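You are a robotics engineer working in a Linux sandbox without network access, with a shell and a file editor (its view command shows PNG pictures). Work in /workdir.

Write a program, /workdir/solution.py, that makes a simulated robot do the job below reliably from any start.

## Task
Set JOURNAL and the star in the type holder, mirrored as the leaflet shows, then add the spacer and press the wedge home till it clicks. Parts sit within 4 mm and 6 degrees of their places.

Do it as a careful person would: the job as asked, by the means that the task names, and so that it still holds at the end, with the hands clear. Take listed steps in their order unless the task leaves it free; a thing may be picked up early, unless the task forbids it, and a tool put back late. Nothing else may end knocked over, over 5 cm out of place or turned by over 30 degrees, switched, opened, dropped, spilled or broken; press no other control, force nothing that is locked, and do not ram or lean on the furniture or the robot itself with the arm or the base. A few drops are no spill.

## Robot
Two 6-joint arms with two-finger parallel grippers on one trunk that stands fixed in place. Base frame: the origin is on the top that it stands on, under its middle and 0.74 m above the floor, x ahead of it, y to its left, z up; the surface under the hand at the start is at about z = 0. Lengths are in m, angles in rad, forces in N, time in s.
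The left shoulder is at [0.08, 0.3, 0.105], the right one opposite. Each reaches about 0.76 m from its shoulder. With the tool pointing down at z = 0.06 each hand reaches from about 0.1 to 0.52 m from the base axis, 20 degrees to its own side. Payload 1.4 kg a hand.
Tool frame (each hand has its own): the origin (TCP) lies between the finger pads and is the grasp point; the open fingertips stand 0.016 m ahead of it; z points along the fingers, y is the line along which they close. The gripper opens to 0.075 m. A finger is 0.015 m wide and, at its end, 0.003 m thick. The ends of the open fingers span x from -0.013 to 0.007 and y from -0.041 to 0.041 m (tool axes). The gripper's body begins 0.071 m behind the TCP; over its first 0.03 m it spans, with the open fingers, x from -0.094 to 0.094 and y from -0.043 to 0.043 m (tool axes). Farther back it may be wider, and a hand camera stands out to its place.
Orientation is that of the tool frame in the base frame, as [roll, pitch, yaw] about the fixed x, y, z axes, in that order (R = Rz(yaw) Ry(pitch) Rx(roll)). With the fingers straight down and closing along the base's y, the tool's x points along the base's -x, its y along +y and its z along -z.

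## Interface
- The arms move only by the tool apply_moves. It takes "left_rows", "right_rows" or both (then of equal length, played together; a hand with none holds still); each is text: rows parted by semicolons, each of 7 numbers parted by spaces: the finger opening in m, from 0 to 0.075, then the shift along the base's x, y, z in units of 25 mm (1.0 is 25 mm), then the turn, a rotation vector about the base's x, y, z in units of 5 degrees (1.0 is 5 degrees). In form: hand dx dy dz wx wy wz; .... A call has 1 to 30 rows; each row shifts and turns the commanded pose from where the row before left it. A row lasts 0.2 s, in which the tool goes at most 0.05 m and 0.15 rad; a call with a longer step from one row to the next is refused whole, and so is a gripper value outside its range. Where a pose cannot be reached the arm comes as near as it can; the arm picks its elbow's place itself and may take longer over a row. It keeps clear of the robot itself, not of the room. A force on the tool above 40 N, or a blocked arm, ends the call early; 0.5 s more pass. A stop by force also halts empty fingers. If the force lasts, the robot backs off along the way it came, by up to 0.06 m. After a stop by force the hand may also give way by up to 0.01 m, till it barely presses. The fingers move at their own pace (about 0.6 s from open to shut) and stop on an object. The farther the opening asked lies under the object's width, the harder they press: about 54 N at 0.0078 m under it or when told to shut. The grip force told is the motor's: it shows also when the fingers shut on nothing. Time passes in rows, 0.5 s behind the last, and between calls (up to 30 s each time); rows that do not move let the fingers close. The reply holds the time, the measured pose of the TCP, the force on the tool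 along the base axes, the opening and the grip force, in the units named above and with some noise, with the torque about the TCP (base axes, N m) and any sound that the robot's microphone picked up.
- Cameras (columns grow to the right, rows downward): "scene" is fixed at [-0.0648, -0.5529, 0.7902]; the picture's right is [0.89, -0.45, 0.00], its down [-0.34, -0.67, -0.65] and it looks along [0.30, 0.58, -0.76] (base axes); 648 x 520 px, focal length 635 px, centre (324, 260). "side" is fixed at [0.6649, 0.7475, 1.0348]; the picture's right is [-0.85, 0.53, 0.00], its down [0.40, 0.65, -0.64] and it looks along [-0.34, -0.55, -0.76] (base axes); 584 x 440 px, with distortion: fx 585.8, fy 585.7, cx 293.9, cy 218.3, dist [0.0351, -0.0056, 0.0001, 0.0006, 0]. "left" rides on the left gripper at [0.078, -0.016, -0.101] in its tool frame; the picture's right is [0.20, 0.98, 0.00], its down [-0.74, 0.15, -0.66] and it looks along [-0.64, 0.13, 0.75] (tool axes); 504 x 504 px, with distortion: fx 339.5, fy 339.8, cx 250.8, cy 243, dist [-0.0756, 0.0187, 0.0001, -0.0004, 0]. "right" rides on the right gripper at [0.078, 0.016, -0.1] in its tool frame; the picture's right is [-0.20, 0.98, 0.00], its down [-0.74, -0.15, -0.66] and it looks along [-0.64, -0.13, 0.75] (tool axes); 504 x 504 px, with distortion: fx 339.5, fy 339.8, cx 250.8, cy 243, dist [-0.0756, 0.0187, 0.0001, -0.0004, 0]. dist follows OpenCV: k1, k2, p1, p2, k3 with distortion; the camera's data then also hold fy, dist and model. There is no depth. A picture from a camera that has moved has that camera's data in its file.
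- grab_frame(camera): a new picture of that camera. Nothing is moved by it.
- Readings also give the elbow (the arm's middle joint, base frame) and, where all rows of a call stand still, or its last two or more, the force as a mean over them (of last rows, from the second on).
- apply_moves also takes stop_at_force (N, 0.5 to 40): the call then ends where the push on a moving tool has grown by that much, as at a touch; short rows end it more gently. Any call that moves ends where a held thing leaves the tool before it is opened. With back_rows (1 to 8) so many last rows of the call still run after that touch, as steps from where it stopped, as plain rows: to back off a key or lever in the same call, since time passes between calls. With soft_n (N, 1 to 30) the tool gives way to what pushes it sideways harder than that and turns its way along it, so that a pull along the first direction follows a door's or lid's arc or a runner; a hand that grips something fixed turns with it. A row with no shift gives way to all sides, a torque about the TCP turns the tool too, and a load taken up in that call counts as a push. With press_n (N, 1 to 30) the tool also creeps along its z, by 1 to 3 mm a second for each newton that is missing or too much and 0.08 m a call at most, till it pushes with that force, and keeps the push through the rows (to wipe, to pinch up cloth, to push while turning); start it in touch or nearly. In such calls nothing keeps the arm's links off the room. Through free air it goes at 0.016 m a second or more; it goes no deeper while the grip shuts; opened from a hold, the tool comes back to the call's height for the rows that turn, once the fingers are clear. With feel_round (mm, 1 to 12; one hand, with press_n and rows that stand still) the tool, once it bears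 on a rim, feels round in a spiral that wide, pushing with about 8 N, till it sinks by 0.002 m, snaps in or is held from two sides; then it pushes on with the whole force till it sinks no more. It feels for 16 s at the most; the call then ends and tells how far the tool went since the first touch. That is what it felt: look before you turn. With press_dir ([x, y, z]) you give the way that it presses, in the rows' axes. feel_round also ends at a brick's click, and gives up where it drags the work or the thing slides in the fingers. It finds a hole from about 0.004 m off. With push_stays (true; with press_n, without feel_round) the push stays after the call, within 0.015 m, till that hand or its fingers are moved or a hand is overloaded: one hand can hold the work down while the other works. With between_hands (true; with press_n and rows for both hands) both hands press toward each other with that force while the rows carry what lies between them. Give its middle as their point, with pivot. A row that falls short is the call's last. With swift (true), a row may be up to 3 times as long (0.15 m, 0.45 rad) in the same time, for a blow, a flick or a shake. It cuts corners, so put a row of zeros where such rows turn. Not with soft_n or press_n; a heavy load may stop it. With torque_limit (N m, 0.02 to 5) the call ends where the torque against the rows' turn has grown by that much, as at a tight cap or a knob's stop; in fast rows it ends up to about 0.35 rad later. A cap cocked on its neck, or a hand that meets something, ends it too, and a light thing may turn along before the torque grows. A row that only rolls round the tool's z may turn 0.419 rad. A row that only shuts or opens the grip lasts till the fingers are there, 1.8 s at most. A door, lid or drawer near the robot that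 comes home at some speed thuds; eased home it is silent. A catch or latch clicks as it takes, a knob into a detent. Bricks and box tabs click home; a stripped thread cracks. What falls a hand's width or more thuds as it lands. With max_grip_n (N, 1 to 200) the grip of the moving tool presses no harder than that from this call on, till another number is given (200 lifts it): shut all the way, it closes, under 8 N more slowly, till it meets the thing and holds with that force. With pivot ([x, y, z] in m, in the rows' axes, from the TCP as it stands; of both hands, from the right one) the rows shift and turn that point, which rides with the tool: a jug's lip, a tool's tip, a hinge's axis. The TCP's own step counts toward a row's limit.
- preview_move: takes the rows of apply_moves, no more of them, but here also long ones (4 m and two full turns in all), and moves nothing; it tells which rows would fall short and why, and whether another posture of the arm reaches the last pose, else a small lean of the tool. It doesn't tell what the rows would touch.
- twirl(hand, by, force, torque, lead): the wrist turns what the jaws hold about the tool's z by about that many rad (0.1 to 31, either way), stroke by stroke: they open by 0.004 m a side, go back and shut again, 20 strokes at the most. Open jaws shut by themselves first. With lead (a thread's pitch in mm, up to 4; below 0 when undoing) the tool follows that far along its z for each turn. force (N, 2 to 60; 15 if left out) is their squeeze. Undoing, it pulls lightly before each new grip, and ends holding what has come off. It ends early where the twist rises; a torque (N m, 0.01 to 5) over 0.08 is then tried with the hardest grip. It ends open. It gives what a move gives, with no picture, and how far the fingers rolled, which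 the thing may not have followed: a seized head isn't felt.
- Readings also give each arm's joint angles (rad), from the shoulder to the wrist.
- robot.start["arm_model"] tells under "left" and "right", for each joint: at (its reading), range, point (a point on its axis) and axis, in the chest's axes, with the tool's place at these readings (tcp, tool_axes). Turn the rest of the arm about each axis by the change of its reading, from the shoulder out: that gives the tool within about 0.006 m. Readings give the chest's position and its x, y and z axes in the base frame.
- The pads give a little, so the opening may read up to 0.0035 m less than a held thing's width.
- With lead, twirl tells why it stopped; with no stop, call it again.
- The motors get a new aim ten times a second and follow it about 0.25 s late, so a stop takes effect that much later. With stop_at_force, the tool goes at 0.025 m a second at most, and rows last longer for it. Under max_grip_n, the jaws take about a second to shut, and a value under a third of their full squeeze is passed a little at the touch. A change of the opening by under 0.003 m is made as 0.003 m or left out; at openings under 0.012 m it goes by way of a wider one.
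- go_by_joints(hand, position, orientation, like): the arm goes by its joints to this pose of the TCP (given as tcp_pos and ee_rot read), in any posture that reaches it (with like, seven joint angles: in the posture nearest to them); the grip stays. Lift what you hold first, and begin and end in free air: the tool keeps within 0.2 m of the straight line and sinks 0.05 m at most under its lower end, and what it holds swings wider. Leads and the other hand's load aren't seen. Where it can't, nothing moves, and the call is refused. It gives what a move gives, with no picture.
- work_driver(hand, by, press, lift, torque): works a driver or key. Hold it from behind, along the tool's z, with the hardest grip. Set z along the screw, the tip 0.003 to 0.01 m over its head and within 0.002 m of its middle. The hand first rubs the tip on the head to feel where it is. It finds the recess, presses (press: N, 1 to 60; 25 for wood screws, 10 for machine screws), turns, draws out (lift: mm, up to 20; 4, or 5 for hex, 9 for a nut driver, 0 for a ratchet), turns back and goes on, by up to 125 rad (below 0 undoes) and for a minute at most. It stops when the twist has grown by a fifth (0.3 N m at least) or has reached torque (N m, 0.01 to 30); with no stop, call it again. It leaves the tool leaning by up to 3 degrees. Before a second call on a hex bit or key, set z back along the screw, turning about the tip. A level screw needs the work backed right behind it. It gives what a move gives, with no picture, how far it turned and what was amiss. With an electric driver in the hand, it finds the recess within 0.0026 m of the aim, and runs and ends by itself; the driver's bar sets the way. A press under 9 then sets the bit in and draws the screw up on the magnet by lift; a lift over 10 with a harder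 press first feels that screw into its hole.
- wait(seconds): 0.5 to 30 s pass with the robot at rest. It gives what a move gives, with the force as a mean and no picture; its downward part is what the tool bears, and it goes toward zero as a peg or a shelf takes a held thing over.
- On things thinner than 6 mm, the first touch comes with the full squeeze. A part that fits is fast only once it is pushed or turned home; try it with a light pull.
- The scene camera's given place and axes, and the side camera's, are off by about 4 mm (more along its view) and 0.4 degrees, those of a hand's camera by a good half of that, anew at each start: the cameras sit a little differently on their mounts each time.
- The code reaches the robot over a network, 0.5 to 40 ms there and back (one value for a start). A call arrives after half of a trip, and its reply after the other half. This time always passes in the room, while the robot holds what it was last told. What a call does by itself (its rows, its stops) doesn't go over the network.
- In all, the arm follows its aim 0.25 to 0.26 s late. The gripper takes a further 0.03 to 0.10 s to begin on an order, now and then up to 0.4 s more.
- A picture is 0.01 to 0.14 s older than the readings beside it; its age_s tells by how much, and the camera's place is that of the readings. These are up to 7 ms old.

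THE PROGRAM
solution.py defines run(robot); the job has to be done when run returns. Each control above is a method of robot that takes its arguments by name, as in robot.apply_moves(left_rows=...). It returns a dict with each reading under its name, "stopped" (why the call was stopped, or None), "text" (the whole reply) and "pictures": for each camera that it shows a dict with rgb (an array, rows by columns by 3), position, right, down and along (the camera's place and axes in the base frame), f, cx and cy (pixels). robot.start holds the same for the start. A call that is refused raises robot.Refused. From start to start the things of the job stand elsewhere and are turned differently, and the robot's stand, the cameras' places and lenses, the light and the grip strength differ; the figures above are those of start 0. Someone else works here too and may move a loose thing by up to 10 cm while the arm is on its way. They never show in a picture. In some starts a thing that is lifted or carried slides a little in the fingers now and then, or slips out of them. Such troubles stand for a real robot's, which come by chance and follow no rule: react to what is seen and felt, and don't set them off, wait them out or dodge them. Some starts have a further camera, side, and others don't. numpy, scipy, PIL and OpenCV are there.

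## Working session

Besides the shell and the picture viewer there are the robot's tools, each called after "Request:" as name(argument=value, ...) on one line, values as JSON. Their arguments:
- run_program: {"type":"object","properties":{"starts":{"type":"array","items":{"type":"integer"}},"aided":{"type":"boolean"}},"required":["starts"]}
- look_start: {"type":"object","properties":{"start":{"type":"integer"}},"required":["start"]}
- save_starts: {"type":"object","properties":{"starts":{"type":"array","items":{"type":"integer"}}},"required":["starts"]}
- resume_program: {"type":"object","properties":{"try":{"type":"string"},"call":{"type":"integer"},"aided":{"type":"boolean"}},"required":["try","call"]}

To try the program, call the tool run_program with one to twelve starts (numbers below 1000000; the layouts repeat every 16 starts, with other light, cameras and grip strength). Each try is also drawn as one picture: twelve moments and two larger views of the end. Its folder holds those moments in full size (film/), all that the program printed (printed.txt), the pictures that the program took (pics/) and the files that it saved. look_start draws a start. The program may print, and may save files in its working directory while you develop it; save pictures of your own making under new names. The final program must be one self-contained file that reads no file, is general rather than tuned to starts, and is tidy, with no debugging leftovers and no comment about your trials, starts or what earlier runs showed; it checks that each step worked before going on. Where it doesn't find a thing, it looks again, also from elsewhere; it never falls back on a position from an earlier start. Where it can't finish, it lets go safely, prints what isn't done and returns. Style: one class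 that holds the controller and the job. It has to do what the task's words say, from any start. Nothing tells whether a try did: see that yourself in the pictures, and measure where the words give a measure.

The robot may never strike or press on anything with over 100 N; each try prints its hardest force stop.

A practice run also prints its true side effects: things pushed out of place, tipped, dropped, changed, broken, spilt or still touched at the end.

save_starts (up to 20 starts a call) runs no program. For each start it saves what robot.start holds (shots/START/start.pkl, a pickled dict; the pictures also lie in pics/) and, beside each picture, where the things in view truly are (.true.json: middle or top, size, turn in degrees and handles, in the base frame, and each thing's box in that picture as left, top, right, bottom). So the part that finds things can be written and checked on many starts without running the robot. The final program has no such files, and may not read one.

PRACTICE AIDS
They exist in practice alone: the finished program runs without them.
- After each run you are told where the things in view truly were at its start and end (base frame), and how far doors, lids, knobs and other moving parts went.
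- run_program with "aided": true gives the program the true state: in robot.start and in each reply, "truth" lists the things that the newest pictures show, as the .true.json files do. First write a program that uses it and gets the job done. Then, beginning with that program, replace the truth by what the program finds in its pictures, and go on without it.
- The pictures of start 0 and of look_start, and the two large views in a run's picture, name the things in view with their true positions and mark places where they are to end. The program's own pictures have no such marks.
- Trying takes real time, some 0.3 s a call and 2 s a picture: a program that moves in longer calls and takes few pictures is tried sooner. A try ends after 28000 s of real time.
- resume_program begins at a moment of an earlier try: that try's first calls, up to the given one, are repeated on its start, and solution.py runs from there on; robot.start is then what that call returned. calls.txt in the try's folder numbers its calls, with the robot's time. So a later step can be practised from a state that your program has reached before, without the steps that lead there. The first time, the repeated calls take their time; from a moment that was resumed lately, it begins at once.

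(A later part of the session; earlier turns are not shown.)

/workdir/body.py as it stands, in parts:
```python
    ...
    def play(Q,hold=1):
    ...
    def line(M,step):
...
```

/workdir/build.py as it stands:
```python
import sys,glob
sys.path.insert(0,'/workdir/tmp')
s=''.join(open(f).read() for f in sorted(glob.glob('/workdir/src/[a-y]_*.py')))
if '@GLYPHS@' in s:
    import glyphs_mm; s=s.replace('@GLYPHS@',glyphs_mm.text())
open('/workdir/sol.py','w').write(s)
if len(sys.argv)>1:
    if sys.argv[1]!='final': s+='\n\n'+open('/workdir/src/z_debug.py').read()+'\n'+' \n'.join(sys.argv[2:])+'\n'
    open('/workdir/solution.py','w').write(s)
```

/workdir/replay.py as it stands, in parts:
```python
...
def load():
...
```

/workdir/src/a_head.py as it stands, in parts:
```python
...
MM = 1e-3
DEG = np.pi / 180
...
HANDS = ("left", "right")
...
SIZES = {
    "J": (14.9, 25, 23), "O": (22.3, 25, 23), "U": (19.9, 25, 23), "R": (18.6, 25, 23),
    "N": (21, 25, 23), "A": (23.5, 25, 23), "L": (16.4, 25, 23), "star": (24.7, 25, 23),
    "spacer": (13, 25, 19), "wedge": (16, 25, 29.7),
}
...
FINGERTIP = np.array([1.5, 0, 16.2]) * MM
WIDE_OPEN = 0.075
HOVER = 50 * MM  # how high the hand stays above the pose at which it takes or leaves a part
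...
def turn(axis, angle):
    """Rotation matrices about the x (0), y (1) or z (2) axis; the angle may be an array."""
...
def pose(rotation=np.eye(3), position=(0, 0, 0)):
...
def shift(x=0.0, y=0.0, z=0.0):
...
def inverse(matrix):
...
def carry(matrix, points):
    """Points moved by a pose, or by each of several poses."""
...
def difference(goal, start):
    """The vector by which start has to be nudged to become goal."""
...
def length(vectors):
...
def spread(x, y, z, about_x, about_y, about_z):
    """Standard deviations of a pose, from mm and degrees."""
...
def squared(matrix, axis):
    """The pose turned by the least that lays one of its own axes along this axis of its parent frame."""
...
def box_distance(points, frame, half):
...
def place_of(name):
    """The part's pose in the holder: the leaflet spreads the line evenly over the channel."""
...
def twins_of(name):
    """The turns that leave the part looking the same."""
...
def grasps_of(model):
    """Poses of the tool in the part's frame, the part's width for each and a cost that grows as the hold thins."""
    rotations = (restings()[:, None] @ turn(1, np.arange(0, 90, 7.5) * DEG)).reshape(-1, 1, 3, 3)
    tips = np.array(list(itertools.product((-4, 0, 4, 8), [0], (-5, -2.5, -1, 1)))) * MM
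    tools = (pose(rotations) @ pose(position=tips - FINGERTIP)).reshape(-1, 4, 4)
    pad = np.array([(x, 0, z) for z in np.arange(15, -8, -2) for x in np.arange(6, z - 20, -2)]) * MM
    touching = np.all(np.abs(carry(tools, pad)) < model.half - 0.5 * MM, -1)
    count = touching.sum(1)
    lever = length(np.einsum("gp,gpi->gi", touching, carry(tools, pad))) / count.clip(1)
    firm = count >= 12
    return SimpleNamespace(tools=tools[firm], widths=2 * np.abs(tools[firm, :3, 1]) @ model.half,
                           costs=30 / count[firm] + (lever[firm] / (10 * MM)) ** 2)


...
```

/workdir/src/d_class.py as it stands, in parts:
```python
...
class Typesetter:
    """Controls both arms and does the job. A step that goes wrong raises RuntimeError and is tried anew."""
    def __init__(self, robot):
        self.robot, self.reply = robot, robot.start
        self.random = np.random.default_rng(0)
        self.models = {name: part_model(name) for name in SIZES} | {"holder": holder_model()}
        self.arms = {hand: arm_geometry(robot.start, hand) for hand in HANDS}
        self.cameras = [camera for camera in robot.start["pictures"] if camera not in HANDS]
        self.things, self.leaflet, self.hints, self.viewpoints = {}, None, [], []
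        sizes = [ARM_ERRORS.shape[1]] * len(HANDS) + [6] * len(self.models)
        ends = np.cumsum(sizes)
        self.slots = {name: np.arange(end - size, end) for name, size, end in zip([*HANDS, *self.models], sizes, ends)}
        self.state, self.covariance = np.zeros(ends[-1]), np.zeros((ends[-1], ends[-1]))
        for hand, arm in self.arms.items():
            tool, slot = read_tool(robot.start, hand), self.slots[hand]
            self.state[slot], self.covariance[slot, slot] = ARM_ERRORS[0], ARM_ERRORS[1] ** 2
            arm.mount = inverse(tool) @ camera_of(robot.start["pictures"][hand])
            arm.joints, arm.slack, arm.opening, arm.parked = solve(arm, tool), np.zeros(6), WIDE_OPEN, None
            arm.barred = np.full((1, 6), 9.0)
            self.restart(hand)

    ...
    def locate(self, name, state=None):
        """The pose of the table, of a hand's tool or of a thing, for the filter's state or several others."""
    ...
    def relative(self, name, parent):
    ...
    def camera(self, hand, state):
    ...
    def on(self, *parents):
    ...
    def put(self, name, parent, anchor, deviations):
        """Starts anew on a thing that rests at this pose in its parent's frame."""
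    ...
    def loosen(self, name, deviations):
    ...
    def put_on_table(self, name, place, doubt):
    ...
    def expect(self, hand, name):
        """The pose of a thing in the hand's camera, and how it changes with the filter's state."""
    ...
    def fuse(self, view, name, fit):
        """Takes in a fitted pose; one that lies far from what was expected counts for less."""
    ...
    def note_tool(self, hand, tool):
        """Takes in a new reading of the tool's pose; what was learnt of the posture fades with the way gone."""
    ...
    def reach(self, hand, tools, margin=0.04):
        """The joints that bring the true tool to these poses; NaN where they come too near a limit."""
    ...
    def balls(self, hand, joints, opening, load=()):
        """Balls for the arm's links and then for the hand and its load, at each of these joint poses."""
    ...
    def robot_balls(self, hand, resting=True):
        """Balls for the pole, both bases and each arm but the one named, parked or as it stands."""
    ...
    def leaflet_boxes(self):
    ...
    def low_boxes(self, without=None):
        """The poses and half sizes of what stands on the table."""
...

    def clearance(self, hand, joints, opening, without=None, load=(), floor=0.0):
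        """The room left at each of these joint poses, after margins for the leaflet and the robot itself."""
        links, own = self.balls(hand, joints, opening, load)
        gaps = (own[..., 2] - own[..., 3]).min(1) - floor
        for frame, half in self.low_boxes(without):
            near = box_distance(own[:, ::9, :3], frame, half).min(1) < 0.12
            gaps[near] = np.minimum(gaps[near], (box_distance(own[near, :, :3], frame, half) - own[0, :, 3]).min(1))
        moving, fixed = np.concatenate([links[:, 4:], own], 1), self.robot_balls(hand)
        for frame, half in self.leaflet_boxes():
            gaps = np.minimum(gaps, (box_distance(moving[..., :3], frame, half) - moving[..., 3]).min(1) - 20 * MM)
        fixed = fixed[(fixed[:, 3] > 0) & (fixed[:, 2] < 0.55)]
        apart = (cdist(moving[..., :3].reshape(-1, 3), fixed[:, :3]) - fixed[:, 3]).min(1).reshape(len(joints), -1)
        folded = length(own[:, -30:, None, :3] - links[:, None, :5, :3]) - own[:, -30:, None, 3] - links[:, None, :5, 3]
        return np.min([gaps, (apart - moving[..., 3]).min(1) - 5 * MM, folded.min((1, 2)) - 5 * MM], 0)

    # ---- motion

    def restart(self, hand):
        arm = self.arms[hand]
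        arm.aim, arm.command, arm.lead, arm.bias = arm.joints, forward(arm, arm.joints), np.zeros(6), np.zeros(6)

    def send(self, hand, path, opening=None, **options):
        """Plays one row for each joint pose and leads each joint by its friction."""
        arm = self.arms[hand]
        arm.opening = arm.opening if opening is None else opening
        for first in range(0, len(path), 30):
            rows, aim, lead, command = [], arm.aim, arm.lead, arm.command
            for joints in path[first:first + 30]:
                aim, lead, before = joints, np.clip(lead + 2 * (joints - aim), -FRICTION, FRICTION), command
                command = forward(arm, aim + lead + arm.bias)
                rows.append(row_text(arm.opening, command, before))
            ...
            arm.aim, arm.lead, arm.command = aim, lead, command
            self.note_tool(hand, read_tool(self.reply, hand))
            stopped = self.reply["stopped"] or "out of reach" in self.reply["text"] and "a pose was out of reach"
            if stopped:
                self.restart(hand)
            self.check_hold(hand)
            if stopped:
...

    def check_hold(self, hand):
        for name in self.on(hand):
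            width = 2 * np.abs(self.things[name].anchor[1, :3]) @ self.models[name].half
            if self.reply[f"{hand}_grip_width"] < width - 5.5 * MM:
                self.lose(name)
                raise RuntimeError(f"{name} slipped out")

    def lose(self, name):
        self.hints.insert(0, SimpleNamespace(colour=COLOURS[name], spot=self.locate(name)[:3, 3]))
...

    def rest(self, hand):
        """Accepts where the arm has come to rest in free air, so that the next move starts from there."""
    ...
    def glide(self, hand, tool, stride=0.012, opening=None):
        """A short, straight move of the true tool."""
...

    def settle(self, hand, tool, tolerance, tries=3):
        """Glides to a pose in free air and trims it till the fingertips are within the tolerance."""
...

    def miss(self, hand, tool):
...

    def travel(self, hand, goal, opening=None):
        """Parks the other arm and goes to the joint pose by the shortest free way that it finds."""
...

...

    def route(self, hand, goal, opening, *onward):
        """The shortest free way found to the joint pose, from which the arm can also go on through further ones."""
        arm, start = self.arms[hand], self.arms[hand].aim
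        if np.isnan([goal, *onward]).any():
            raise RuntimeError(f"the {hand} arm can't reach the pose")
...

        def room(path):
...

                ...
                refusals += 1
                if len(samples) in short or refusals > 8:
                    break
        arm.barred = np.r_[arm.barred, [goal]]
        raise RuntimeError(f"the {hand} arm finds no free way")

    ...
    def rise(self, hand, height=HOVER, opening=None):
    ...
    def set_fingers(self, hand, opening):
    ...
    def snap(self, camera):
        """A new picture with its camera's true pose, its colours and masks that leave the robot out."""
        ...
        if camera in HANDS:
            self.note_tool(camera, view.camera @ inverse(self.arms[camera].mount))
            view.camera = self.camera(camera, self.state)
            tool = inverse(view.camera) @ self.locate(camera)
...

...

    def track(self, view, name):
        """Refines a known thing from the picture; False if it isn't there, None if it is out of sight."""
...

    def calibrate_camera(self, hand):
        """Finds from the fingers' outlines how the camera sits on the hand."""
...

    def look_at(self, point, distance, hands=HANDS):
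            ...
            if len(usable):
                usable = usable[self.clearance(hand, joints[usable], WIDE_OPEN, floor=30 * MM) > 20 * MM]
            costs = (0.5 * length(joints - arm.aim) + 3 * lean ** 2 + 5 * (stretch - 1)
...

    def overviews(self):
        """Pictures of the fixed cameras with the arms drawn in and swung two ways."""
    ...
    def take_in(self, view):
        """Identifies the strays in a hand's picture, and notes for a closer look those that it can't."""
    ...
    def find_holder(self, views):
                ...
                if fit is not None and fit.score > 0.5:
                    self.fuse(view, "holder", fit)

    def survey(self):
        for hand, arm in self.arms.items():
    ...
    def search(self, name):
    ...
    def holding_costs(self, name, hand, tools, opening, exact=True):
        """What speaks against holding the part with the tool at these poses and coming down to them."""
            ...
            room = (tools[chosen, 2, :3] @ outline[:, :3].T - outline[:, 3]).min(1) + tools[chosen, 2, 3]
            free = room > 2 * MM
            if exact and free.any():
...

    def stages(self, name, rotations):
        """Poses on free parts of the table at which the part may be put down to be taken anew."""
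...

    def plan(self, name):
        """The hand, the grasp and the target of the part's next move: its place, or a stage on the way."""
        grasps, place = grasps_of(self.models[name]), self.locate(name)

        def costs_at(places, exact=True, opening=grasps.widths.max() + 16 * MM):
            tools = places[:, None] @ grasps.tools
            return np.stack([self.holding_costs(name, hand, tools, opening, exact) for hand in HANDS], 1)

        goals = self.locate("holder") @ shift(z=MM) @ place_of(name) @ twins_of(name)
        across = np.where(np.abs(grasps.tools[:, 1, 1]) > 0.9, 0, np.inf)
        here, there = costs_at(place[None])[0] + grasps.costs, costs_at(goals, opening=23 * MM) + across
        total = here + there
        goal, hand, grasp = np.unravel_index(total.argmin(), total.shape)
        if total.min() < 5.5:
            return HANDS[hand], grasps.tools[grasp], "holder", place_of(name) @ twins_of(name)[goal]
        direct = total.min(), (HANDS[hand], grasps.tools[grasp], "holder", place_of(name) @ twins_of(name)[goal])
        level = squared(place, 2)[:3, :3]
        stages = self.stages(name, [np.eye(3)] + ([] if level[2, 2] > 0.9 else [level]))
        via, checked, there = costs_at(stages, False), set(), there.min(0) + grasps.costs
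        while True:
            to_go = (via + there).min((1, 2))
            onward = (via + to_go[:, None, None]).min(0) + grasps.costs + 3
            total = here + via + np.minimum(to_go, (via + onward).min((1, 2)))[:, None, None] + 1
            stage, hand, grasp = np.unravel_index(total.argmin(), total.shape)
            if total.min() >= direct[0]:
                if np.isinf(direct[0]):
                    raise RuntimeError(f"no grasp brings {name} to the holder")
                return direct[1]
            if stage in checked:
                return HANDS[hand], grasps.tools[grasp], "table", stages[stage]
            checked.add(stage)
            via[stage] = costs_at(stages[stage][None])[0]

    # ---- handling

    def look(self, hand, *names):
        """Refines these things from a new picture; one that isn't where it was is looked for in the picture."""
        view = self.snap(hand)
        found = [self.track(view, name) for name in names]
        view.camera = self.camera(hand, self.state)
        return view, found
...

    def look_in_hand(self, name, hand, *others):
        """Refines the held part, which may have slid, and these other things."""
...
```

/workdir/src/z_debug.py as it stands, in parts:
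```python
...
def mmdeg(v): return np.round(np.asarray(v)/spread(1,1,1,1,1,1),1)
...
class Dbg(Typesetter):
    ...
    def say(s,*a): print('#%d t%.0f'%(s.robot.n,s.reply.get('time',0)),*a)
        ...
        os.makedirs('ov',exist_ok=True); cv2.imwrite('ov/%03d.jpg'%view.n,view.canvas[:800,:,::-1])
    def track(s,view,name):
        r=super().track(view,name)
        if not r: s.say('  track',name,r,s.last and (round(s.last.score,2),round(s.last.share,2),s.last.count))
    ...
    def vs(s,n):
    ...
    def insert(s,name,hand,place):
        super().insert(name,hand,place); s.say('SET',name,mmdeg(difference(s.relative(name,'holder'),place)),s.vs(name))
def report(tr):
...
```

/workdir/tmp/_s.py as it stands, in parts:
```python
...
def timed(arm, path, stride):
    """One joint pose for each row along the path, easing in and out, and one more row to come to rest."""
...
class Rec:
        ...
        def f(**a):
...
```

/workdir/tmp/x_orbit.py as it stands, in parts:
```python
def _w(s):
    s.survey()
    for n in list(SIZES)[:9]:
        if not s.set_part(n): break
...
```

```bash
cd /workdir && python3 - <<'E'
s=open('src/d_class.py').read()
def rep(a,b,n=1):
    global s
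    assert s.count(a)==n,(a,s.count(a)); s=s.replace(a,b)
def between(a,b,new):
    global s
    i=s.index(a); j=s.index(b,i) if b else len(s); s=s[:i]+new+s[j:]
rep('''            self.note_tool(camera, view.camera @ inverse(self.arms[camera].mount))
''','')
between('    def clearance(self','    # ---- motion','''    def clearance(self, hand, joints, opening, without=None, load=(), floor=0.0):
        """The room left at each of these joint poses, to the things and to the robot itself."""
        links, own = self.balls(hand, joints, opening, load)
        gaps = (own[..., 2] - own[..., 3]).min(1) - floor
        for frame, half in self.low_boxes(without):
            near = box_distance(own[:, ::9, :3], frame, half).min(1) < 0.12
            gaps[near] = np.minimum(gaps[near], (box_distance(own[near, :, :3], frame, half) - own[0, :, 3]).min(1))
        moving, fixed = np.concatenate([links[:, 4:], own], 1), self.robot_balls(hand)
        for frame, half in self.leaflet_boxes():
            gaps = np.minimum(gaps, (box_distance(moving[..., :3], frame, half) - moving[..., 3]).min(1) - 20 * MM)
        fixed = fixed[(fixed[:, 3] > 0) & (fixed[:, 2] < 0.55)]
        apart = (cdist(moving[..., :3].reshape(-1, 3), fixed[:, :3]) - fixed[:, 3]).min(1).reshape(len(joints), -1)
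        body, upper_arm = own[:, -30:, None], links[:, None, :5]
        folded = length(body[..., :3] - upper_arm[..., :3]) - body[..., 3] - upper_arm[..., 3]
        return np.array([gaps, np.minimum((apart - moving[..., 3]).min(1), folded.min((1, 2))) - 5 * MM])

''')
rep('''usable = usable[self.clearance(hand, joints[usable], WIDE_OPEN, floor=30 * MM) > 20 * MM]''',
    '''usable = usable[self.clearance(hand, joints[usable], WIDE_OPEN, floor=30 * MM).min(0) > 25 * MM]''')
rep('''            stopped = self.reply["stopped"] or "out of reach" in self.reply["text"] and "a pose was out of reach"
''','''            stopped = self.reply["stopped"]
            if "out of reach" in self.reply["text"]:
                stopped, arm.barred = "a pose was out of reach", np.r_[arm.barred, path[-1:]]
''')
between('    def travel(self','    def route(self','''    def travel(self, hand, goal, opening=None, onward=()):
        """Parks the other arm and goes to the joint pose."""
        for other, arm in self.arms.items():
            if other != hand and arm.parked is not None and np.abs(arm.aim - arm.parked).max() > 0.1:
                self.follow(other, arm.parked, WIDE_OPEN)
        self.follow(hand, goal, opening, onward)

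    def follow(self, hand, goal, opening, onward=()):
        path = timed(self.arms[hand], self.route(hand, goal, opening, onward), 0.028 if self.on(hand) else 0.04)
        self.send(hand, path, None if self.on(hand) else opening)
        self.rest(hand)

    def hover(self, hand, tool, opening=None):
        """Travels to the pose above this one, if the arm can come down from there with some play."""
        around = pose(position=np.array([(1, 0, 0), (0, 1, 0), (-1, 0, 0), (0, -1, 0)]) * 5 * MM) @ tool
        onward = [joints for joints in self.reach(hand, around, 0.02) if not np.isnan(joints).any()]
        self.travel(hand, self.reach(hand, shift(z=HOVER) @ tool, 0.0), opening, onward)

''')
rep("def route(self, hand, goal, opening, *onward):","def route(self, hand, goal, opening, onward):")
rep("if np.isnan([goal, *onward]).any():","if np.isnan(goal).any():")
rep("if len(samples) in short or refusals > 8:","if short[0] >= len(samples) - len(onward) or len(samples) - len(onward) in short or refusals > 8:")
rep("arm.barred = np.r_[arm.barred, [goal]]","arm.barred = np.r_[arm.barred, [goal]]")
between('            free = room > 2 * MM','    def stages(self','''            free, to_robot = room > 2 * MM, np.ones(len(room))
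            if exact and free.any():
                low, high = (self.clearance(hand, level[free], opening, name) for level in joints)
                room[free], to_robot[free] = np.minimum(low, high - [[8 * MM], [0]])
            lean = np.arccos(-tools[chosen, 2, 2].clip(-1, 1))
            awkward = ((lean / (30 * DEG)) ** 2 + 8 * (0.22 - margin).clip(0) + (6 - room / MM).clip(0) ** 2 / 10
                       + (40 - to_robot / MM).clip(0) ** 2 / 400)
            costs[chosen] = np.where(np.minimum(room, to_robot) > 2 * MM, awkward, np.inf)
        return costs.reshape(shape)

''')
between('    def plan(self, name):',None,'''    def plan(self, name):
        """The hand, the grasp and the target of the part's next move: its place, or a stage on the way."""
        model, place, holding = self.models[name], self.locate(name), self.things[name].parent
        tools, weakness = grasps_of(model)

        def costs_at(places, exact=True, opening=2 * model.half.max() + 16 * MM):
            return np.stack([self.holding_costs(name, hand, places[:, None] @ tools, opening, exact)
                             for hand in HANDS], 1)

        if holding in HANDS:
            tools, weakness = np.r_[tools, [self.relative(holding, name)]], np.r_[weakness, 9]
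            here = np.full((len(HANDS), len(tools)), np.inf)
            here[HANDS.index(holding), -1] = 0
        else:
            here = costs_at(place[None])[0] + weakness
        goals = place_of(name) @ twins_of(name)
        across = np.where(np.abs(tools[:, 1, 1]) > 0.9, 0, np.inf)
        there = costs_at(self.locate("holder") @ shift(z=MM) @ goals, opening=25 * MM) + across
        goal, hand, grasp = np.unravel_index((here + there).argmin(), there.shape)
        direct, direct_cost = (HANDS[hand], tools[grasp], "holder", goals[goal]), (here + there).min()
        if direct_cost < 6:
            return direct
        level = squared(place, 2)[:3, :3]
        on_the_way = [level] * int(level[2, 2] < 0.9) + list(turn(1, [np.pi / 2, -np.pi / 2])) * int(level[2, 2] < -0.9)
        stages = self.stages(name, [np.eye(3), *on_the_way])
        via, checked, there = costs_at(stages, False), set(), there.min(0) + weakness
        while True:
            to_go = (via + there).min((1, 2))
            onward = (via + to_go[:, None, None]).min(0) + weakness + 3
            total = here + via + np.minimum(to_go, (via + onward).min((1, 2)))[:, None, None] + 1
            stage, hand, grasp = np.unravel_index(total.argmin(), total.shape)
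            if total.min() >= direct_cost:
                if np.isinf(direct_cost):
                    raise RuntimeError(f"no grasp brings {name} to the holder")
                return direct
            if stage in checked:
                return HANDS[hand], tools[grasp], "table", stages[stage]
            checked.add(stage)
            via[stage] = costs_at(stages[stage][None])[0]

    # ---- handling

    def width(self, name, tool):
        """The part's width between fingers whose tool has this pose in the part's frame."""
        return 2 * self.models[name].half[np.abs(tool[:3, 1]).argmax()]

    def check_room(self, name, hand, tool, opening):
        joints = self.reach(hand, tool, 0.0)
        if np.isnan(joints).any() or self.clearance(hand, joints[None], opening, name).min() < -0.5 * MM:
            raise RuntimeError(f"the {hand} hand has no room")

    def pick(self, name, hand, grasp):
        width = self.width(name, grasp)

        def tool(height):
            return shift(z=height) @ self.locate(name) @ grasp

        self.hover(hand, tool(0), width + 18 * MM)
        for height, tolerance in ((HOVER, np.inf), (20 * MM, 2 * MM), (0, MM)):
            for _ in range(3):
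                if height < HOVER:
                    self.settle(hand, tool(height), tolerance)
                view = self.snap(hand)
                if self.track(view, name) is False and not self.track(view, name, spread(6, 6, 1, 1, 1, 6)):
                    self.lose(name)
                    self.take_in(view)
                    raise RuntimeError("it isn't where it was")
                if height == HOVER:
                    self.take_in(view)
                    self.check_room(name, hand, tool(0), width + 14 * MM)
                if self.miss(hand, tool(height)) < 1.5 * tolerance:
                    break
        held = squared(self.relative(name, hand), 1)
        held[1, 3] = 0
        self.set_fingers(hand, max(0, width - 9 * MM))
        if not -5 * MM < self.reply[f"{hand}_grip_width"] - width < 2 * MM:
            self.set_fingers(hand, width + 18 * MM)
            self.lose(name)
            raise RuntimeError("the fingers didn't close on it")
        self.put(name, hand, held, spread(0.8, 0.3, 0.8, 0.7, 2, 0.7))
        self.rise(hand)
        self.look_in_hand(name, hand)

    def look_in_hand(self, name, hand):
        """Takes a picture and refines the held part, which may have slid."""
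        view = self.snap(hand)
        self.loosen(name, spread(0.3, 0.05, 0.3, 0.1, 0.7, 0.1))
        if not (self.track(view, name) or self.track(view, name, spread(4, 0.3, 4, 0.5, 12, 0.5))):
            raise RuntimeError("it isn't seen in the hand")
        return view

    def look_at_line(self, view):
        """Refines the holder, which may have moved, and the last part in it."""
        self.loosen("holder", spread(0.2, 0.2, 0, 0, 0, 0.1))
        if not (self.track(view, "holder") or self.track(view, "holder", spread(6, 6, 0, 0, 0, 3))):
            self.holder_lost = True
            raise RuntimeError("the holder isn't where it was")
        for name in self.on("holder")[-1:]:
            self.loosen(name, spread(0.5, 0, 0, 0, 0, 0))
            self.track(view, name)

    def let_go(self, name, hand):
        self.set_fingers(hand, self.width(name, self.relative(hand, name)) + 10 * MM, leaving=name)

    def put_down(self, name, hand, place):
        def tool(height):
            return shift(z=height) @ place @ self.relative(hand, name)

        self.hover(hand, tool(0))
        self.take_in(self.look_in_hand(name, hand))
        if min(box_distance(place[:3, 3], *box) for box in self.low_boxes()) < 25 * MM:
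            raise RuntimeError("the spot isn't free")
        self.settle(hand, tool(10 * MM), 1.5 * MM)
        self.glide(hand, tool(-MM), 0.005)
        left = self.locate(name)
        self.let_go(name, hand)
        self.put_on_table(name, left, 3)
        self.rise(hand)

    def steer(self, name, hand, goal, tolerance):
        """Brings the held part to this pose in the holder by sight, and tells how far off it still is."""
        for _ in range(4):
            self.settle(hand, self.locate("holder") @ goal @ self.relative(hand, name), tolerance[:2].min(), 2)
            self.look_at_line(self.look_in_hand(name, hand))
            error = difference(self.relative(name, "holder"), goal)
            if np.all(np.abs(error) < tolerance):
                break
        return error

    def insert(self, name, hand, place):
        """Lowers the part into the channel a little short of its place, then slides it up to the line."""
        entry = shift(-1.0 * MM if name == "wedge" else -4 * MM) @ place

        def tool(goal, height):
            return self.locate("holder") @ shift(z=height) @ goal @ self.relative(hand, name)

        self.hover(hand, tool(entry, 0))
        self.look_at_line(self.look_in_hand(name, hand))
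        self.check_room(name, hand, tool(place, MM), 30 * MM)
        self.steer(name, hand, shift(z=28 * MM) @ entry, spread(2, 2, 3, 3, 3, 3))
        self.steer(name, hand, shift(z=12 * MM) @ entry, spread(1.5, 0.8, 2, 2, 2, 1.5))
        self.glide(hand, tool(entry, 2 * MM), 0.004)
        self.look_at_line(self.look_in_hand(name, hand))
        if name != "wedge":
            if self.relative(name, "holder")[2, 3] - place[2, 3] > 6 * MM:
                raise RuntimeError("it doesn't go into the channel")
            goal = shift(0.6 * MM if self.on("holder") else 0) @ place
            self.steer(name, hand, shift(z=2.5 * MM) @ goal, spread(0.8, 1.5, 2.5, 3, 3, 3))
            self.glide(hand, shift(z=place[2, 3] - self.relative(name, "holder")[2, 3]) @ self.locate(hand), 0.004)
        left = self.relative(name, "holder")[:3, 3] * [1, 0, 1]
        self.let_go(name, hand)
        self.put(name, "holder", pose(place[:3, :3], left), spread(1.5, 0.5, 1.5, 2, 2, 2))
        self.rise(hand, 45 * MM)
        self.look_at_line(self.snap(hand))

    def is_set(self, name):
        if name not in self.on("holder"):
            return False
        errors = difference(self.relative(name, "holder"), place_of(name) @ twins_of(name))
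        return np.any(np.all(np.abs(errors) < spread(3.5, 2, 9 if name == "wedge" else 3, 5, 5, 5), 1))

    def recover(self):
        """Lifts a hand that is still down among the things."""
        for hand in HANDS:
            height = carry(self.locate(hand), FINGERTIP)[2]
            if height < HOVER:
                self.rise(hand, HOVER + 25 * MM - height)

    def set_part(self, name):
        for _ in range(14):
            try:
                if self.is_set(name):
                    return True
                self.recover()
                if self.holder_lost:
                    self.find_holder(self.overviews())
                if name not in self.things:
                    self.search(name)
                    continue
                hand, grasp, parent, place = self.plan(name)
                if name not in self.on(hand):
                    self.pick(name, hand, grasp)
                (self.insert if parent == "holder" else self.put_down)(name, hand, place)
            except (RuntimeError, self.robot.Refused) as trouble:
                print(f"{name}: {trouble}")
        return self.is_set(name)

    def work(self):
        self.survey()
        for name in SIZES:
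            if not self.set_part(name):
                print(f"Not done: {name} isn't set.")
                break


def run(robot):
    Typesetter(robot).work()
''')
between('    def check_hold(self','    def lose(self','''    def check_hold(self, hand):
        for name in self.on(hand):
            if self.reply[f"{hand}_grip_width"] < self.width(name, self.relative(hand, name)) - 5.5 * MM:
                self.lose(name)
                raise RuntimeError("it slipped out")

''')
rep(", leaving=name)",")")
between('    def track(self','    def calibrate_camera','''    def track(self, view, name, moved=np.zeros(6)):
        """Refines a known thing that may have moved so much; False if it isn't there, None if it is out of sight."""
        slot, covariance = self.slots[name], self.covariance.copy()
        covariance[slot, slot] += moved ** 2
        guess, jacobian = self.expect(view.hand, name)
        doubt = 2 * jacobian @ covariance @ jacobian.T + np.diag(spread(0.3, 0.3, 0.3, 0.3, 0.3, 0.3) ** 2)
        fit = self.fit(view, name, guess, doubt)
        if fit is None or fit.share < 0.35:
            return None
        if fit.score < 0.55:
            return False
        self.covariance = covariance
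        self.fuse(view, name, fit)
        view.camera = self.camera(view.hand, self.state)
        return True

''')
rep("self.things, self.leaflet, self.hints, self.viewpoints = {}, None, [], []","self.things, self.leaflet, self.hints, self.viewpoints, self.holder_lost = {}, None, [], [], True")
rep('''                    self.fuse(view, "holder", fit)
''','''                    self.fuse(view, "holder", fit)
                    self.holder_lost = False
''')
open('src/d_class.py','w').write(s)
s=open('src/a_head.py').read()
rep('''    return SimpleNamespace(tools=tools[firm], widths=2 * np.abs(tools[firm, :3, 1]) @ model.half,
                           costs=30 / count[firm] + (lever[firm] / (10 * MM)) ** 2)''','''    return tools[firm], 30 / count[firm] + (lever[firm] / (10 * MM)) ** 2''')
rep('''"""Poses of the tool in the part's frame, the part's width for each and a cost that grows as the hold thins."""''','''"""Poses of the tool in the part's frame, and for each a cost that grows as the hold thins."""''')
open('src/a_head.py','w').write(s)
s=open('src/z_debug.py').read()
between('    def look_in_hand(','    def settle(','''    def look_in_hand(s,name,hand):
        v=super().look_in_hand(name,hand); st=mmdeg(s.state[s.slots[name]])
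        if s.V>1 or np.abs(st).max()>2.5: s.say('  in hand',name,st,'w',s.reply[hand+'_grip_width'],s.reply[hand+'_finger_force'])
        return v
    def off(s,name):
        R=s.relative(name,'holder'); return mmdeg(min((difference(R,place_of(name)@t) for t in twins_of(name)),key=lambda d:length(d[3:])))
    def look_at_line(s,view):
        super().look_at_line(view)
        for name in s.on(view.hand):
            if s.V>0: s.say('  held',name,s.off(name),'F',s.reply[view.hand+'_force'])
''')
rep('''    def track(s,view,name):
        r=super().track(view,name)''','''    def track(s,view,name,*a):
        r=super().track(view,name,*a)''')
rep("s.say('SET',name,mmdeg(difference(s.relative(name,'holder'),place)),s.vs(name))","s.say('SET',name,s.off(name))")
open('src/z_debug.py','w').write(s)
E
sed -i 's/list(SIZES)\[:9\]/list(SIZES)/' tmp/x_orbit.py; python3 build.py dbg "Dbg.V=1" "Dbg.DRAW=True" "$(cat tmp/x_orbit.py)"
```

```text
(no output)
```

Request:
run_program(starts=[0], aided=true)

```text
start 0: the program ran to its end; ended at 581 s after 474 calls; force stops 0; side effects: type spacer is still touched; picture: runs/013_start0/film.png
truly, at the start (base frame, m): type holder middle [0.257, 0.054, 0.012], turned -92.0 degrees; brass letter middle [0.274, -0.348, 0.012], turned 154.0 degrees; brass letter middle [0.395, -0.204, 0.012], turned -131.0 degrees; brass letter middle [0.097, 0.151, 0.012], turned -86.0 degrees; brass letter middle [0.27, -0.106, 0.012], turned -58.0 degrees; brass letter middle [0.231, 0.29, 0.012], turned -155.0 degrees; brass letter middle [0.414, 0.325, 0.012], turned 175.0 degrees; brass letter middle [0.396, 0.077, 0.012], turned -102.0 degrees; brass star middle [0.207, 0.226, 0.012], turned 34.0 degrees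; silver spacer middle [0.121, -0.18, 0.01], turned -124.0 degrees; red wedge middle [0.291, -0.281, 0.008], turned -13.0 degrees; leaflet middle [0.604, 0.085, 0.133], turned -84.0 degrees
truly, at the end (base frame, m): type holder middle [0.257, 0.054, 0.012], turned -92.0 degrees; brass letter middle [0.195, -0.033, 0.026], turned -92.0 degrees; brass letter middle [0.196, -0.015, 0.026], turned -92.0 degrees; brass letter middle [0.196, 0.007, 0.026], turned -92.0 degrees; brass letter middle [0.197, 0.026, 0.026], turned -92.0 degrees; brass letter middle [0.198, 0.047, 0.026], turned 88.0 degrees; brass letter middle [0.199, 0.069, 0.026], turned -92.0 degrees; brass letter middle [0.2, 0.089, 0.026], turned -92.0 degrees; brass star middle [0.2, 0.11, 0.026], turned -92.0 degrees; silver spacer middle [0.14, 0.093, 0.131], turned 17.0 degrees; red wedge middle [0.291, -0.281, 0.008], turned -13.0 degrees
w 26, 27, 28, 29, 30 (row 26: the arm would meet the robot's body; short by 0.008 m and 0.087 rad; no clear posture rea
spacer: the right arm finds no free way
#366 t373 plan spacer right table lean 8 -> 8 tip [0.  3.8 1.5] camside 0.9 [ 0.18 -0.15] 4.8s
   #367 right hand would fall short: row 26, 27, 28, 29, 30 (row 26: the arm would meet the robot's body; short by 0.004 m and 0.0 rad; no clear posture reach
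spacer: the right arm finds no free way
#367 t373 plan spacer right table lean 15 -> 15 tip [0.  3.6 2. ] camside 0.9 [ 0.18 -0.15] 5.1s
   #368 right hand would fall short: row 26, 27, 28, 29, 30 (row 26: the arm would meet the robot's body; short by 0.01 m and 0.017 rad; no clear posture reac
spacer: the right arm finds no free way
#368 t373 plan spacer right table lean -22 -> -22 tip [ 0.  -3.3  2.5] camside 0.8 [ 0.18 -0.15] 8.4s
   #369 right hand would fall short: row 27, 28, 29, 30 (row 27: the arm would meet the robot's body; short by 0.05 m and 0.0 rad; no clear posture reaches th
spacer: the right arm finds no free way
#369 t373 plan spacer left table lean 30 -> 30 tip [0.5 0.  0.9] camside 0.4 [ 0.33 -0.06] 8.5s
#376 t444   track spacer False (np.float64(0.55), np.float64(1.0), 109)
#391 t464 plan spacer right holder lean 8 -> 7 tip [ 3.6  0.  -3. ] camside 1.0  1.2s
#403 t481   in hand spacer [-0.9  0.1 -0.4  0.  -2.7  0. ] w 0.0243 45.6
spacer: the right arm can't reach the pose
#403 t481 ORBIT
#408 t491 orbit left [ 0.01 -0.07  0.18]
#411 t495 orbit left [-0.04  0.06  0.16]
#414 t497 orbit left [0.04 0.07 0.18]
#418 t506 orbit left [ 0.14 -0.06  0.16]
#421 t508 orbit left [ 0.1  -0.12  0.14]
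#426 t519 orbit right [0.17 0.06 0.14]
#429 t521 orbit right [0.09 0.13 0.14]
#432 t524 orbit right [0.16 0.04 0.26]
#435 t530 orbit right [-0.02 -0.11  0.14]
#438 t532 orbit right [-0.01 -0.04  0.27]
#443 t542 orbit left [-0.07 -0.07  0.18]
#446 t547 orbit left [-0.1   0.06  0.18]
#449 t550 orbit left [-0.18 -0.02  0.14]
#452 t555 orbit left [ 0.04 -0.06  0.16]
#455 t558 orbit left [-0.03 -0.15  0.11]
#461 t570 orbit right [0.03 0.07 0.16]
#464 t572 orbit right [0.02 0.11 0.13]
#467 t575 orbit right [ 0.1 -0.   0.1]
#470 t577 orbit right [ 0.11 -0.01  0.23]
#473 t581 orbit right [-0.02 -0.16  0.23]
TRUTH J [-1, 0, 0] y0 t0 | O [0, 0, 0] y0 t0 | U [0, 0, 0] y0 t0 | R [1, 0, 0] y0 t0 | N [0, 0, 0] y-180 t0 | A [1, 1, 0] y0 t0 | L [1, 1, 0] y0 t0 | star [1, 0, 0] y0 t0 | spacer [39, -59, 108] y109 t8 | wedge [423, 105, -21] y79 t90
calls 474 real 491
```

```bash
cd /workdir && grep -v "identify\|orbit" runs/013_start0/printed.txt | sed -n '1,32p;/SET L/,$p' | cut -c1-150; python3 tmp/tri.py runs/013_start0/views.pkl
```

```text
#66 t81 survey done; missing [] | vs truth [-1. -7.] -2 | vs truth [2. 5.] -0
#66 t81 plan J right holder lean -0 -> -0 tip [4. 0. 1.] camside 1.0  0.3s
#81 t98   held J [-2.3 -2.2 48.3 -0.4  0.4 -0.6] F [0.4, 1.6, 0.0]
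#84 t100   held J [-4.  -2.  27.  -0.3 -0.3  0.5] F [-0.1, -0.7, -0.7]
#87 t103   held J [-5.1  0.6 11.5  0.2  0.  -0. ] F [-0.3, -0.1, -1.9]
#89 t104   held J [-5.1  0.3  3.9  0.2  0.3  0. ] F [-0.4, -0.5, -0.3]
#92 t107   held J [-0.7 -0.2  2.6 -0.1 -0.5  0. ] F [0.3, 0.1, -0.7]
#96 t111 SET J [ 0.4  0.3  0.6 -0.3 -1.8 -0.7]
#96 t111 plan O right holder lean -0 -> -0 tip [0. 0. 1.] camside 1.0  0.4s
#110 t124   held O [-4.3 -0.  49.6 -0.3  0.1 -0.6] F [1.9, 3.2, -1.4]
#113 t127   held O [-3.2 -0.6 25.7 -0.  -0.1 -0. ] F [0.0, -1.2, -1.8]
#115 t129   held O [-3.9 -0.4 11.9 -0.  -0.2  0.1] F [0.5, -0.2, -0.2]
#117 t130   held O [-4.4 -0.2  1.4  0.  -0.2  0.2] F [0.3, 0.5, -1.0]
#120 t133   held O [ 0.1  0.2  1.  -0.  -0.2  0.1] F [-0.7, -0.8, -0.1]
#124 t137 SET O [ 0.6  0.2  0.4 -0.2 -0.2 -0.3]
#124 t137 plan U right holder lean 15 -> 15 tip [-3.2  0.   3.5] camside 1.0  0.4s
   #125 right hand would fall short: row 12 (row 12: the arm would meet the other arm; short by 0.008 m and 0.017 rad; another posture of the arm reac
U: the right arm finds no free way
#125 t137 plan U right holder lean 22 -> 22 tip [-3.3  0.   2.5] camside 0.9  0.3s
#148 t158   held U [-4.6  0.1 52.7 -0.2  0.1 -0.2] F [-0.6, 1.5, -0.3]
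#150 t159   held U [-3.5  0.1 29.5 -0.3  0.   0.2] F [-0.2, -0.2, -1.0]
#153 t162   held U [-3.8  0.4 11.9  0.2  0.3  0.1] F [0.3, -1.1, -1.9]
#155 t164   held U [-3.3 -0.2  0.5 -0.1 -0.1 -0. ] F [1.2, -0.5, 0.2]
#158 t166   held U [ 0.3 -0.1  1.4  0.1  0.   0.1] F [0.1, 0.6, -1.8]
#162 t170 SET U [ 1.2 -0.   0.3  0.7 -0.7 -0.4]
#162 t170 plan R right holder lean -0 -> -0 tip [0. 0. 1.] camside 1.0  0.4s
#175 t181   held R [-5.4  1.5 51.1  0.3  0.7 -0. ] F [-1.7, -3.8, -2.1]
#177 t183   held R [-3.5  0.4 28.2 -0.  -0.3 -0. ] F [-0.5, -0.2, 0.0]
#179 t184   held R [-2.9  0.1 11.6  0.  -0.6 -0.1] F [0.3, 0.1, 0.0]
#181 t186   held R [-3.5 -0.4  0.7 -0.  -0.2 -0. ] F [-0.3, -0.2, -1.6]
#184 t188   held R [ 0.8 -0.4  0.7  0.  -0.3  0.1] F [0.9, 0.6, -1.0]
#188 t192 SET R [-0.1 -0.3  1.   0.  -0.7 -0.2]
#320 t328 SET L [-0.9 -0.3 -0.  -0.4  0.2  0.2]
#320 t328 plan star left holder lean 7 -> 8 tip [-4.3  0.   2. ] camside -1.0  0.5s
#333 t344   held star [-4.5  1.6 49.3  0.1 -0.1  0.3] F [-0.7, 0.9, -1.4]
#335 t346   track L None None
#335 t346   held star [-3.6  1.  28.3  0.1 -0.  -0. ] F [-0.3, -0.2, -0.9]
#338 t349   held star [-4.1 -1.1 10.4 -0.4  0.  -0.3] F [-0.8, 0.1, -1.6]
#341 t351   held star [-4.4 -0.  12.2  0.  -0.1 -0. ] F [0.9, 0.0, -1.8]
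#343 t353   held star [-4.1  0.2  3.8  0.3 -0.5  0.1] F [-0.4, -0.8, -2.0]
#346 t355   held star [-0.4  0.1  3.2  0.3  0.3  0.1] F [-0.2, 0.8, -0.9]
#349 t358   held star [-0.3 -0.1  1.8  0.1  0.6 -0.1] F [-0.1, 0.2, -0.1]
#351 t359   held star [-0.  -0.1  2.4  0.2  0.3 -0.2] F [0.8, 0.0, -1.3]
#355 t363 SET star [ 0.5 -0.3  0.2 -0.8 -0.5  0. ]
#355 t363 plan spacer right table lean -0 -> 0 tip [ 0. -4.  1.] camside 0.5 [ 0.18 -0.15] 4.3s
   #358 right hand would fall short: row 26, 27, 28, 29, 30 (row 26: the arm would meet the robot's body; short by 0.009 m and 0.105 rad; no clear pos
spacer: the right arm finds no free way
#358 t373 plan spacer right table lean -8 -> -7 tip [ 0.  -8.1 -0.1] camside -0.9 [ 0.18 -0.15] 3.7s
   #359 right hand would fall short: row 26, 27, 28, 29, 30 (row 26: the arm would meet the robot's body; short by 0.01 m and 0.14 rad; no clear postu
spacer: the right arm finds no free way
#359 t373 plan spacer right table lean -15 -> -15 tip [ 0.  -8.  -1.1] camside -0.9 [ 0.18 -0.15] 4.2s
   #360 right hand would fall short: row 25, 26, 27, 28, 29, 30 (row 25: the arm would meet the robot's body; short by 0.006 m and 0.07 rad; no clear 
spacer: the right arm finds no free way
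#360 t373 plan spacer right table lean 7 -> 8 tip [ 0.  -3.8  1.5] camside 0.5 [ 0.18 -0.15] 4.4s
   #361 right hand would fall short: row 26, 27, 28, 29, 30 (row 26: the arm would meet the robot's body; short by 0.009 m and 0.105 rad; no clear pos
spacer: the right arm finds no free way
#361 t373 plan spacer right table lean -7 -> -7 tip [ 0.  -3.8  1.5] camside 0.8 [ 0.18 -0.15] 4.1s
   #362 right hand would fall short: row 27, 28, 29, 30 (row 27: the arm would meet the robot's body; short by 0.05 m and 0.0 rad; no clear posture re
spacer: the right arm finds no free way
#362 t373 plan spacer right table lean 0 -> -0 tip [ 0. -4.  1.] camside 0.9 [ 0.18 -0.15] 4.1s
   #363 right hand would fall short: row 27, 28, 29, 30 (row 27: the arm would meet the robot's body; short by 0.049 m and 0.0 rad; no clear posture r
spacer: the right arm finds no free way
#363 t373 plan spacer right table lean -23 -> -22 tip [ 0.  -7.8 -2.1] camside -0.8 [ 0.18 -0.15] 4.2s
   #364 right hand would fall short: row 25, 26, 27, 28, 29, 30 (row 25: the arm would meet the robot's body; short by 0.008 m and 0.087 rad; no clear
spacer: the right arm finds no free way
#364 t373 plan spacer right table lean -15 -> -15 tip [ 0.  -3.6  2. ] camside 0.8 [ 0.18 -0.15] 4.8s
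   #365 right hand would fall short: row 27, 28, 29, 30 (row 27: the arm would meet the robot's body; short by 0.05 m and 0.0 rad; no clear posture re
spacer: the right arm finds no free way
#365 t373 plan spacer right table lean 15 -> 15 tip [ 0.  -3.6  2. ] camside -0.5 [ 0.27 -0.15] 5.0s
   #366 right hand would fall short: row 26, 27, 28, 29, 30 (row 26: the arm would meet the robot's body; short by 0.008 m and 0.087 rad; no clear pos
spacer: the right arm finds no free way
#366 t373 plan spacer right table lean 8 -> 8 tip [0.  3.8 1.5] camside 0.9 [ 0.18 -0.15] 4.8s
   #367 right hand would fall short: row 26, 27, 28, 29, 30 (row 26: the arm would meet the robot's body; short by 0.004 m and 0.0 rad; no clear postu
spacer: the right arm finds no free way
#367 t373 plan spacer right table lean 15 -> 15 tip [0.  3.6 2. ] camside 0.9 [ 0.18 -0.15] 5.1s
   #368 right hand would fall short: row 26, 27, 28, 29, 30 (row 26: the arm would meet the robot's body; short by 0.01 m and 0.017 rad; no clear post
spacer: the right arm finds no free way
#368 t373 plan spacer right table lean -22 -> -22 tip [ 0.  -3.3  2.5] camside 0.8 [ 0.18 -0.15] 8.4s
   #369 right hand would fall short: row 27, 28, 29, 30 (row 27: the arm would meet the robot's body; short by 0.05 m and 0.0 rad; no clear posture re
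spacer: the right arm finds no free way
#369 t373 plan spacer left table lean 30 -> 30 tip [0.5 0.  0.9] camside 0.4 [ 0.33 -0.06] 8.5s
#376 t444   track spacer False (np.float64(0.55), np.float64(1.0), 109)
#391 t464 plan spacer right holder lean 8 -> 7 tip [ 3.6  0.  -3. ] camside 1.0  1.2s
#403 t481   in hand spacer [-0.9  0.1 -0.4  0.  -2.7  0. ] w 0.0243 45.6
spacer: the right arm can't reach the pose
#403 t481 ORBIT
TRUTH J [-1, 0, 0] y0 t0 | O [0, 0, 0] y0 t0 | U [0, 0, 0] y0 t0 | R [1, 0, 0] y0 t0 | N [0, 0, 0] y-180 t0 | A [1, 1, 0] y0 t0 | L [1, 1, 0] y0 t0 | 
calls 474 real 491
J 13 top - nominal [ 0.01  0.46 -0.17] rms 0.45 range 0.4 +- 1.1 %
O 12 top - nominal [ 0.22  0.34 -0.06] rms 0.52 range -0.6 +- 1.0 %
R 18 top - nominal [-0.03 -0.22 -0.08] rms 1.01 range -0.6 +- 1.7 %
N 18 top - nominal [-0.16  0.43 -0.01] rms 0.93 range -0.2 +- 1.1 %
star 16 top - nominal [ 0.46 -0.11 -0.06] rms 0.48 range -0.7 +- 1.0 %
U 18 top - nominal [-0.15 -0.18 -0.15] rms 0.96 range 0.0 +- 2.1 %
L 17 top - nominal [ 0.11 -0.02 -0.09] rms 0.69 range -0.1 +- 1.1 %
A 18 top - nominal [ 0.02  0.32 -0.06] rms 0.86 range -0.2 +- 1.2 %
spacer 1 top - nominal [490.08 -37.76 513.19] rms 0.0 range -66.6 +- 0.0 %
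```

```bash
cd /workdir/runs/013_start0/ov && ls | awk -F. '$1>370 && $1<409' | tr '\n' ' '; python3 - <<'E'
import cv2,glob,numpy as np
fs=[f for f in sorted(glob.glob('*.jpg')) if 372<int(f[:3])<404]
ims=[cv2.putText(cv2.imread(f)[250:650,300:750].copy(),f,(5,15),0,.5,(0,255,255)) for f in fs][:12]
while len(ims)%4: ims.append(ims[0]*0)
cv2.imwrite('/workdir/tmp/m.png',np.vstack([np.hstack(ims[i:i+4]) for i in range(0,len(ims),4)]))
import pickle
print([(n,round(sc,2),round(r*100,1)) for n,k,p,sc,o,r,d in pickle.load(open('../log.pkl','rb'))[2] if k in('spacer','wedge')])
E
```

```text
373.jpg 376.jpg 380.jpg 383.jpg 386.jpg 396.jpg 398.jpg 400.jpg 403.jpg 408.jpg [(43, np.float64(0.81), np.float64(-2.0)), (55, np.float64(0.7), np.float64(0.8)), (373, np.float64(0.65), np.float64(-2.2)), (376, np.float64(0.56), np.float64(-1.4)), (380, np.float64(0.6), np.float64(-0.6)), (383, np.float64(0.7), np.float64(-0.2)), (386, np.float64(0.78), np.float64(2.8)), (396, np.float64(0.73), np.float64(0.2)), (398, np.float64(0.73), np.float64(0.0)), (400, np.float64(0.75), np.float64(-0.7)), (403, np.float64(0.65), np.float64(0.1))]
```

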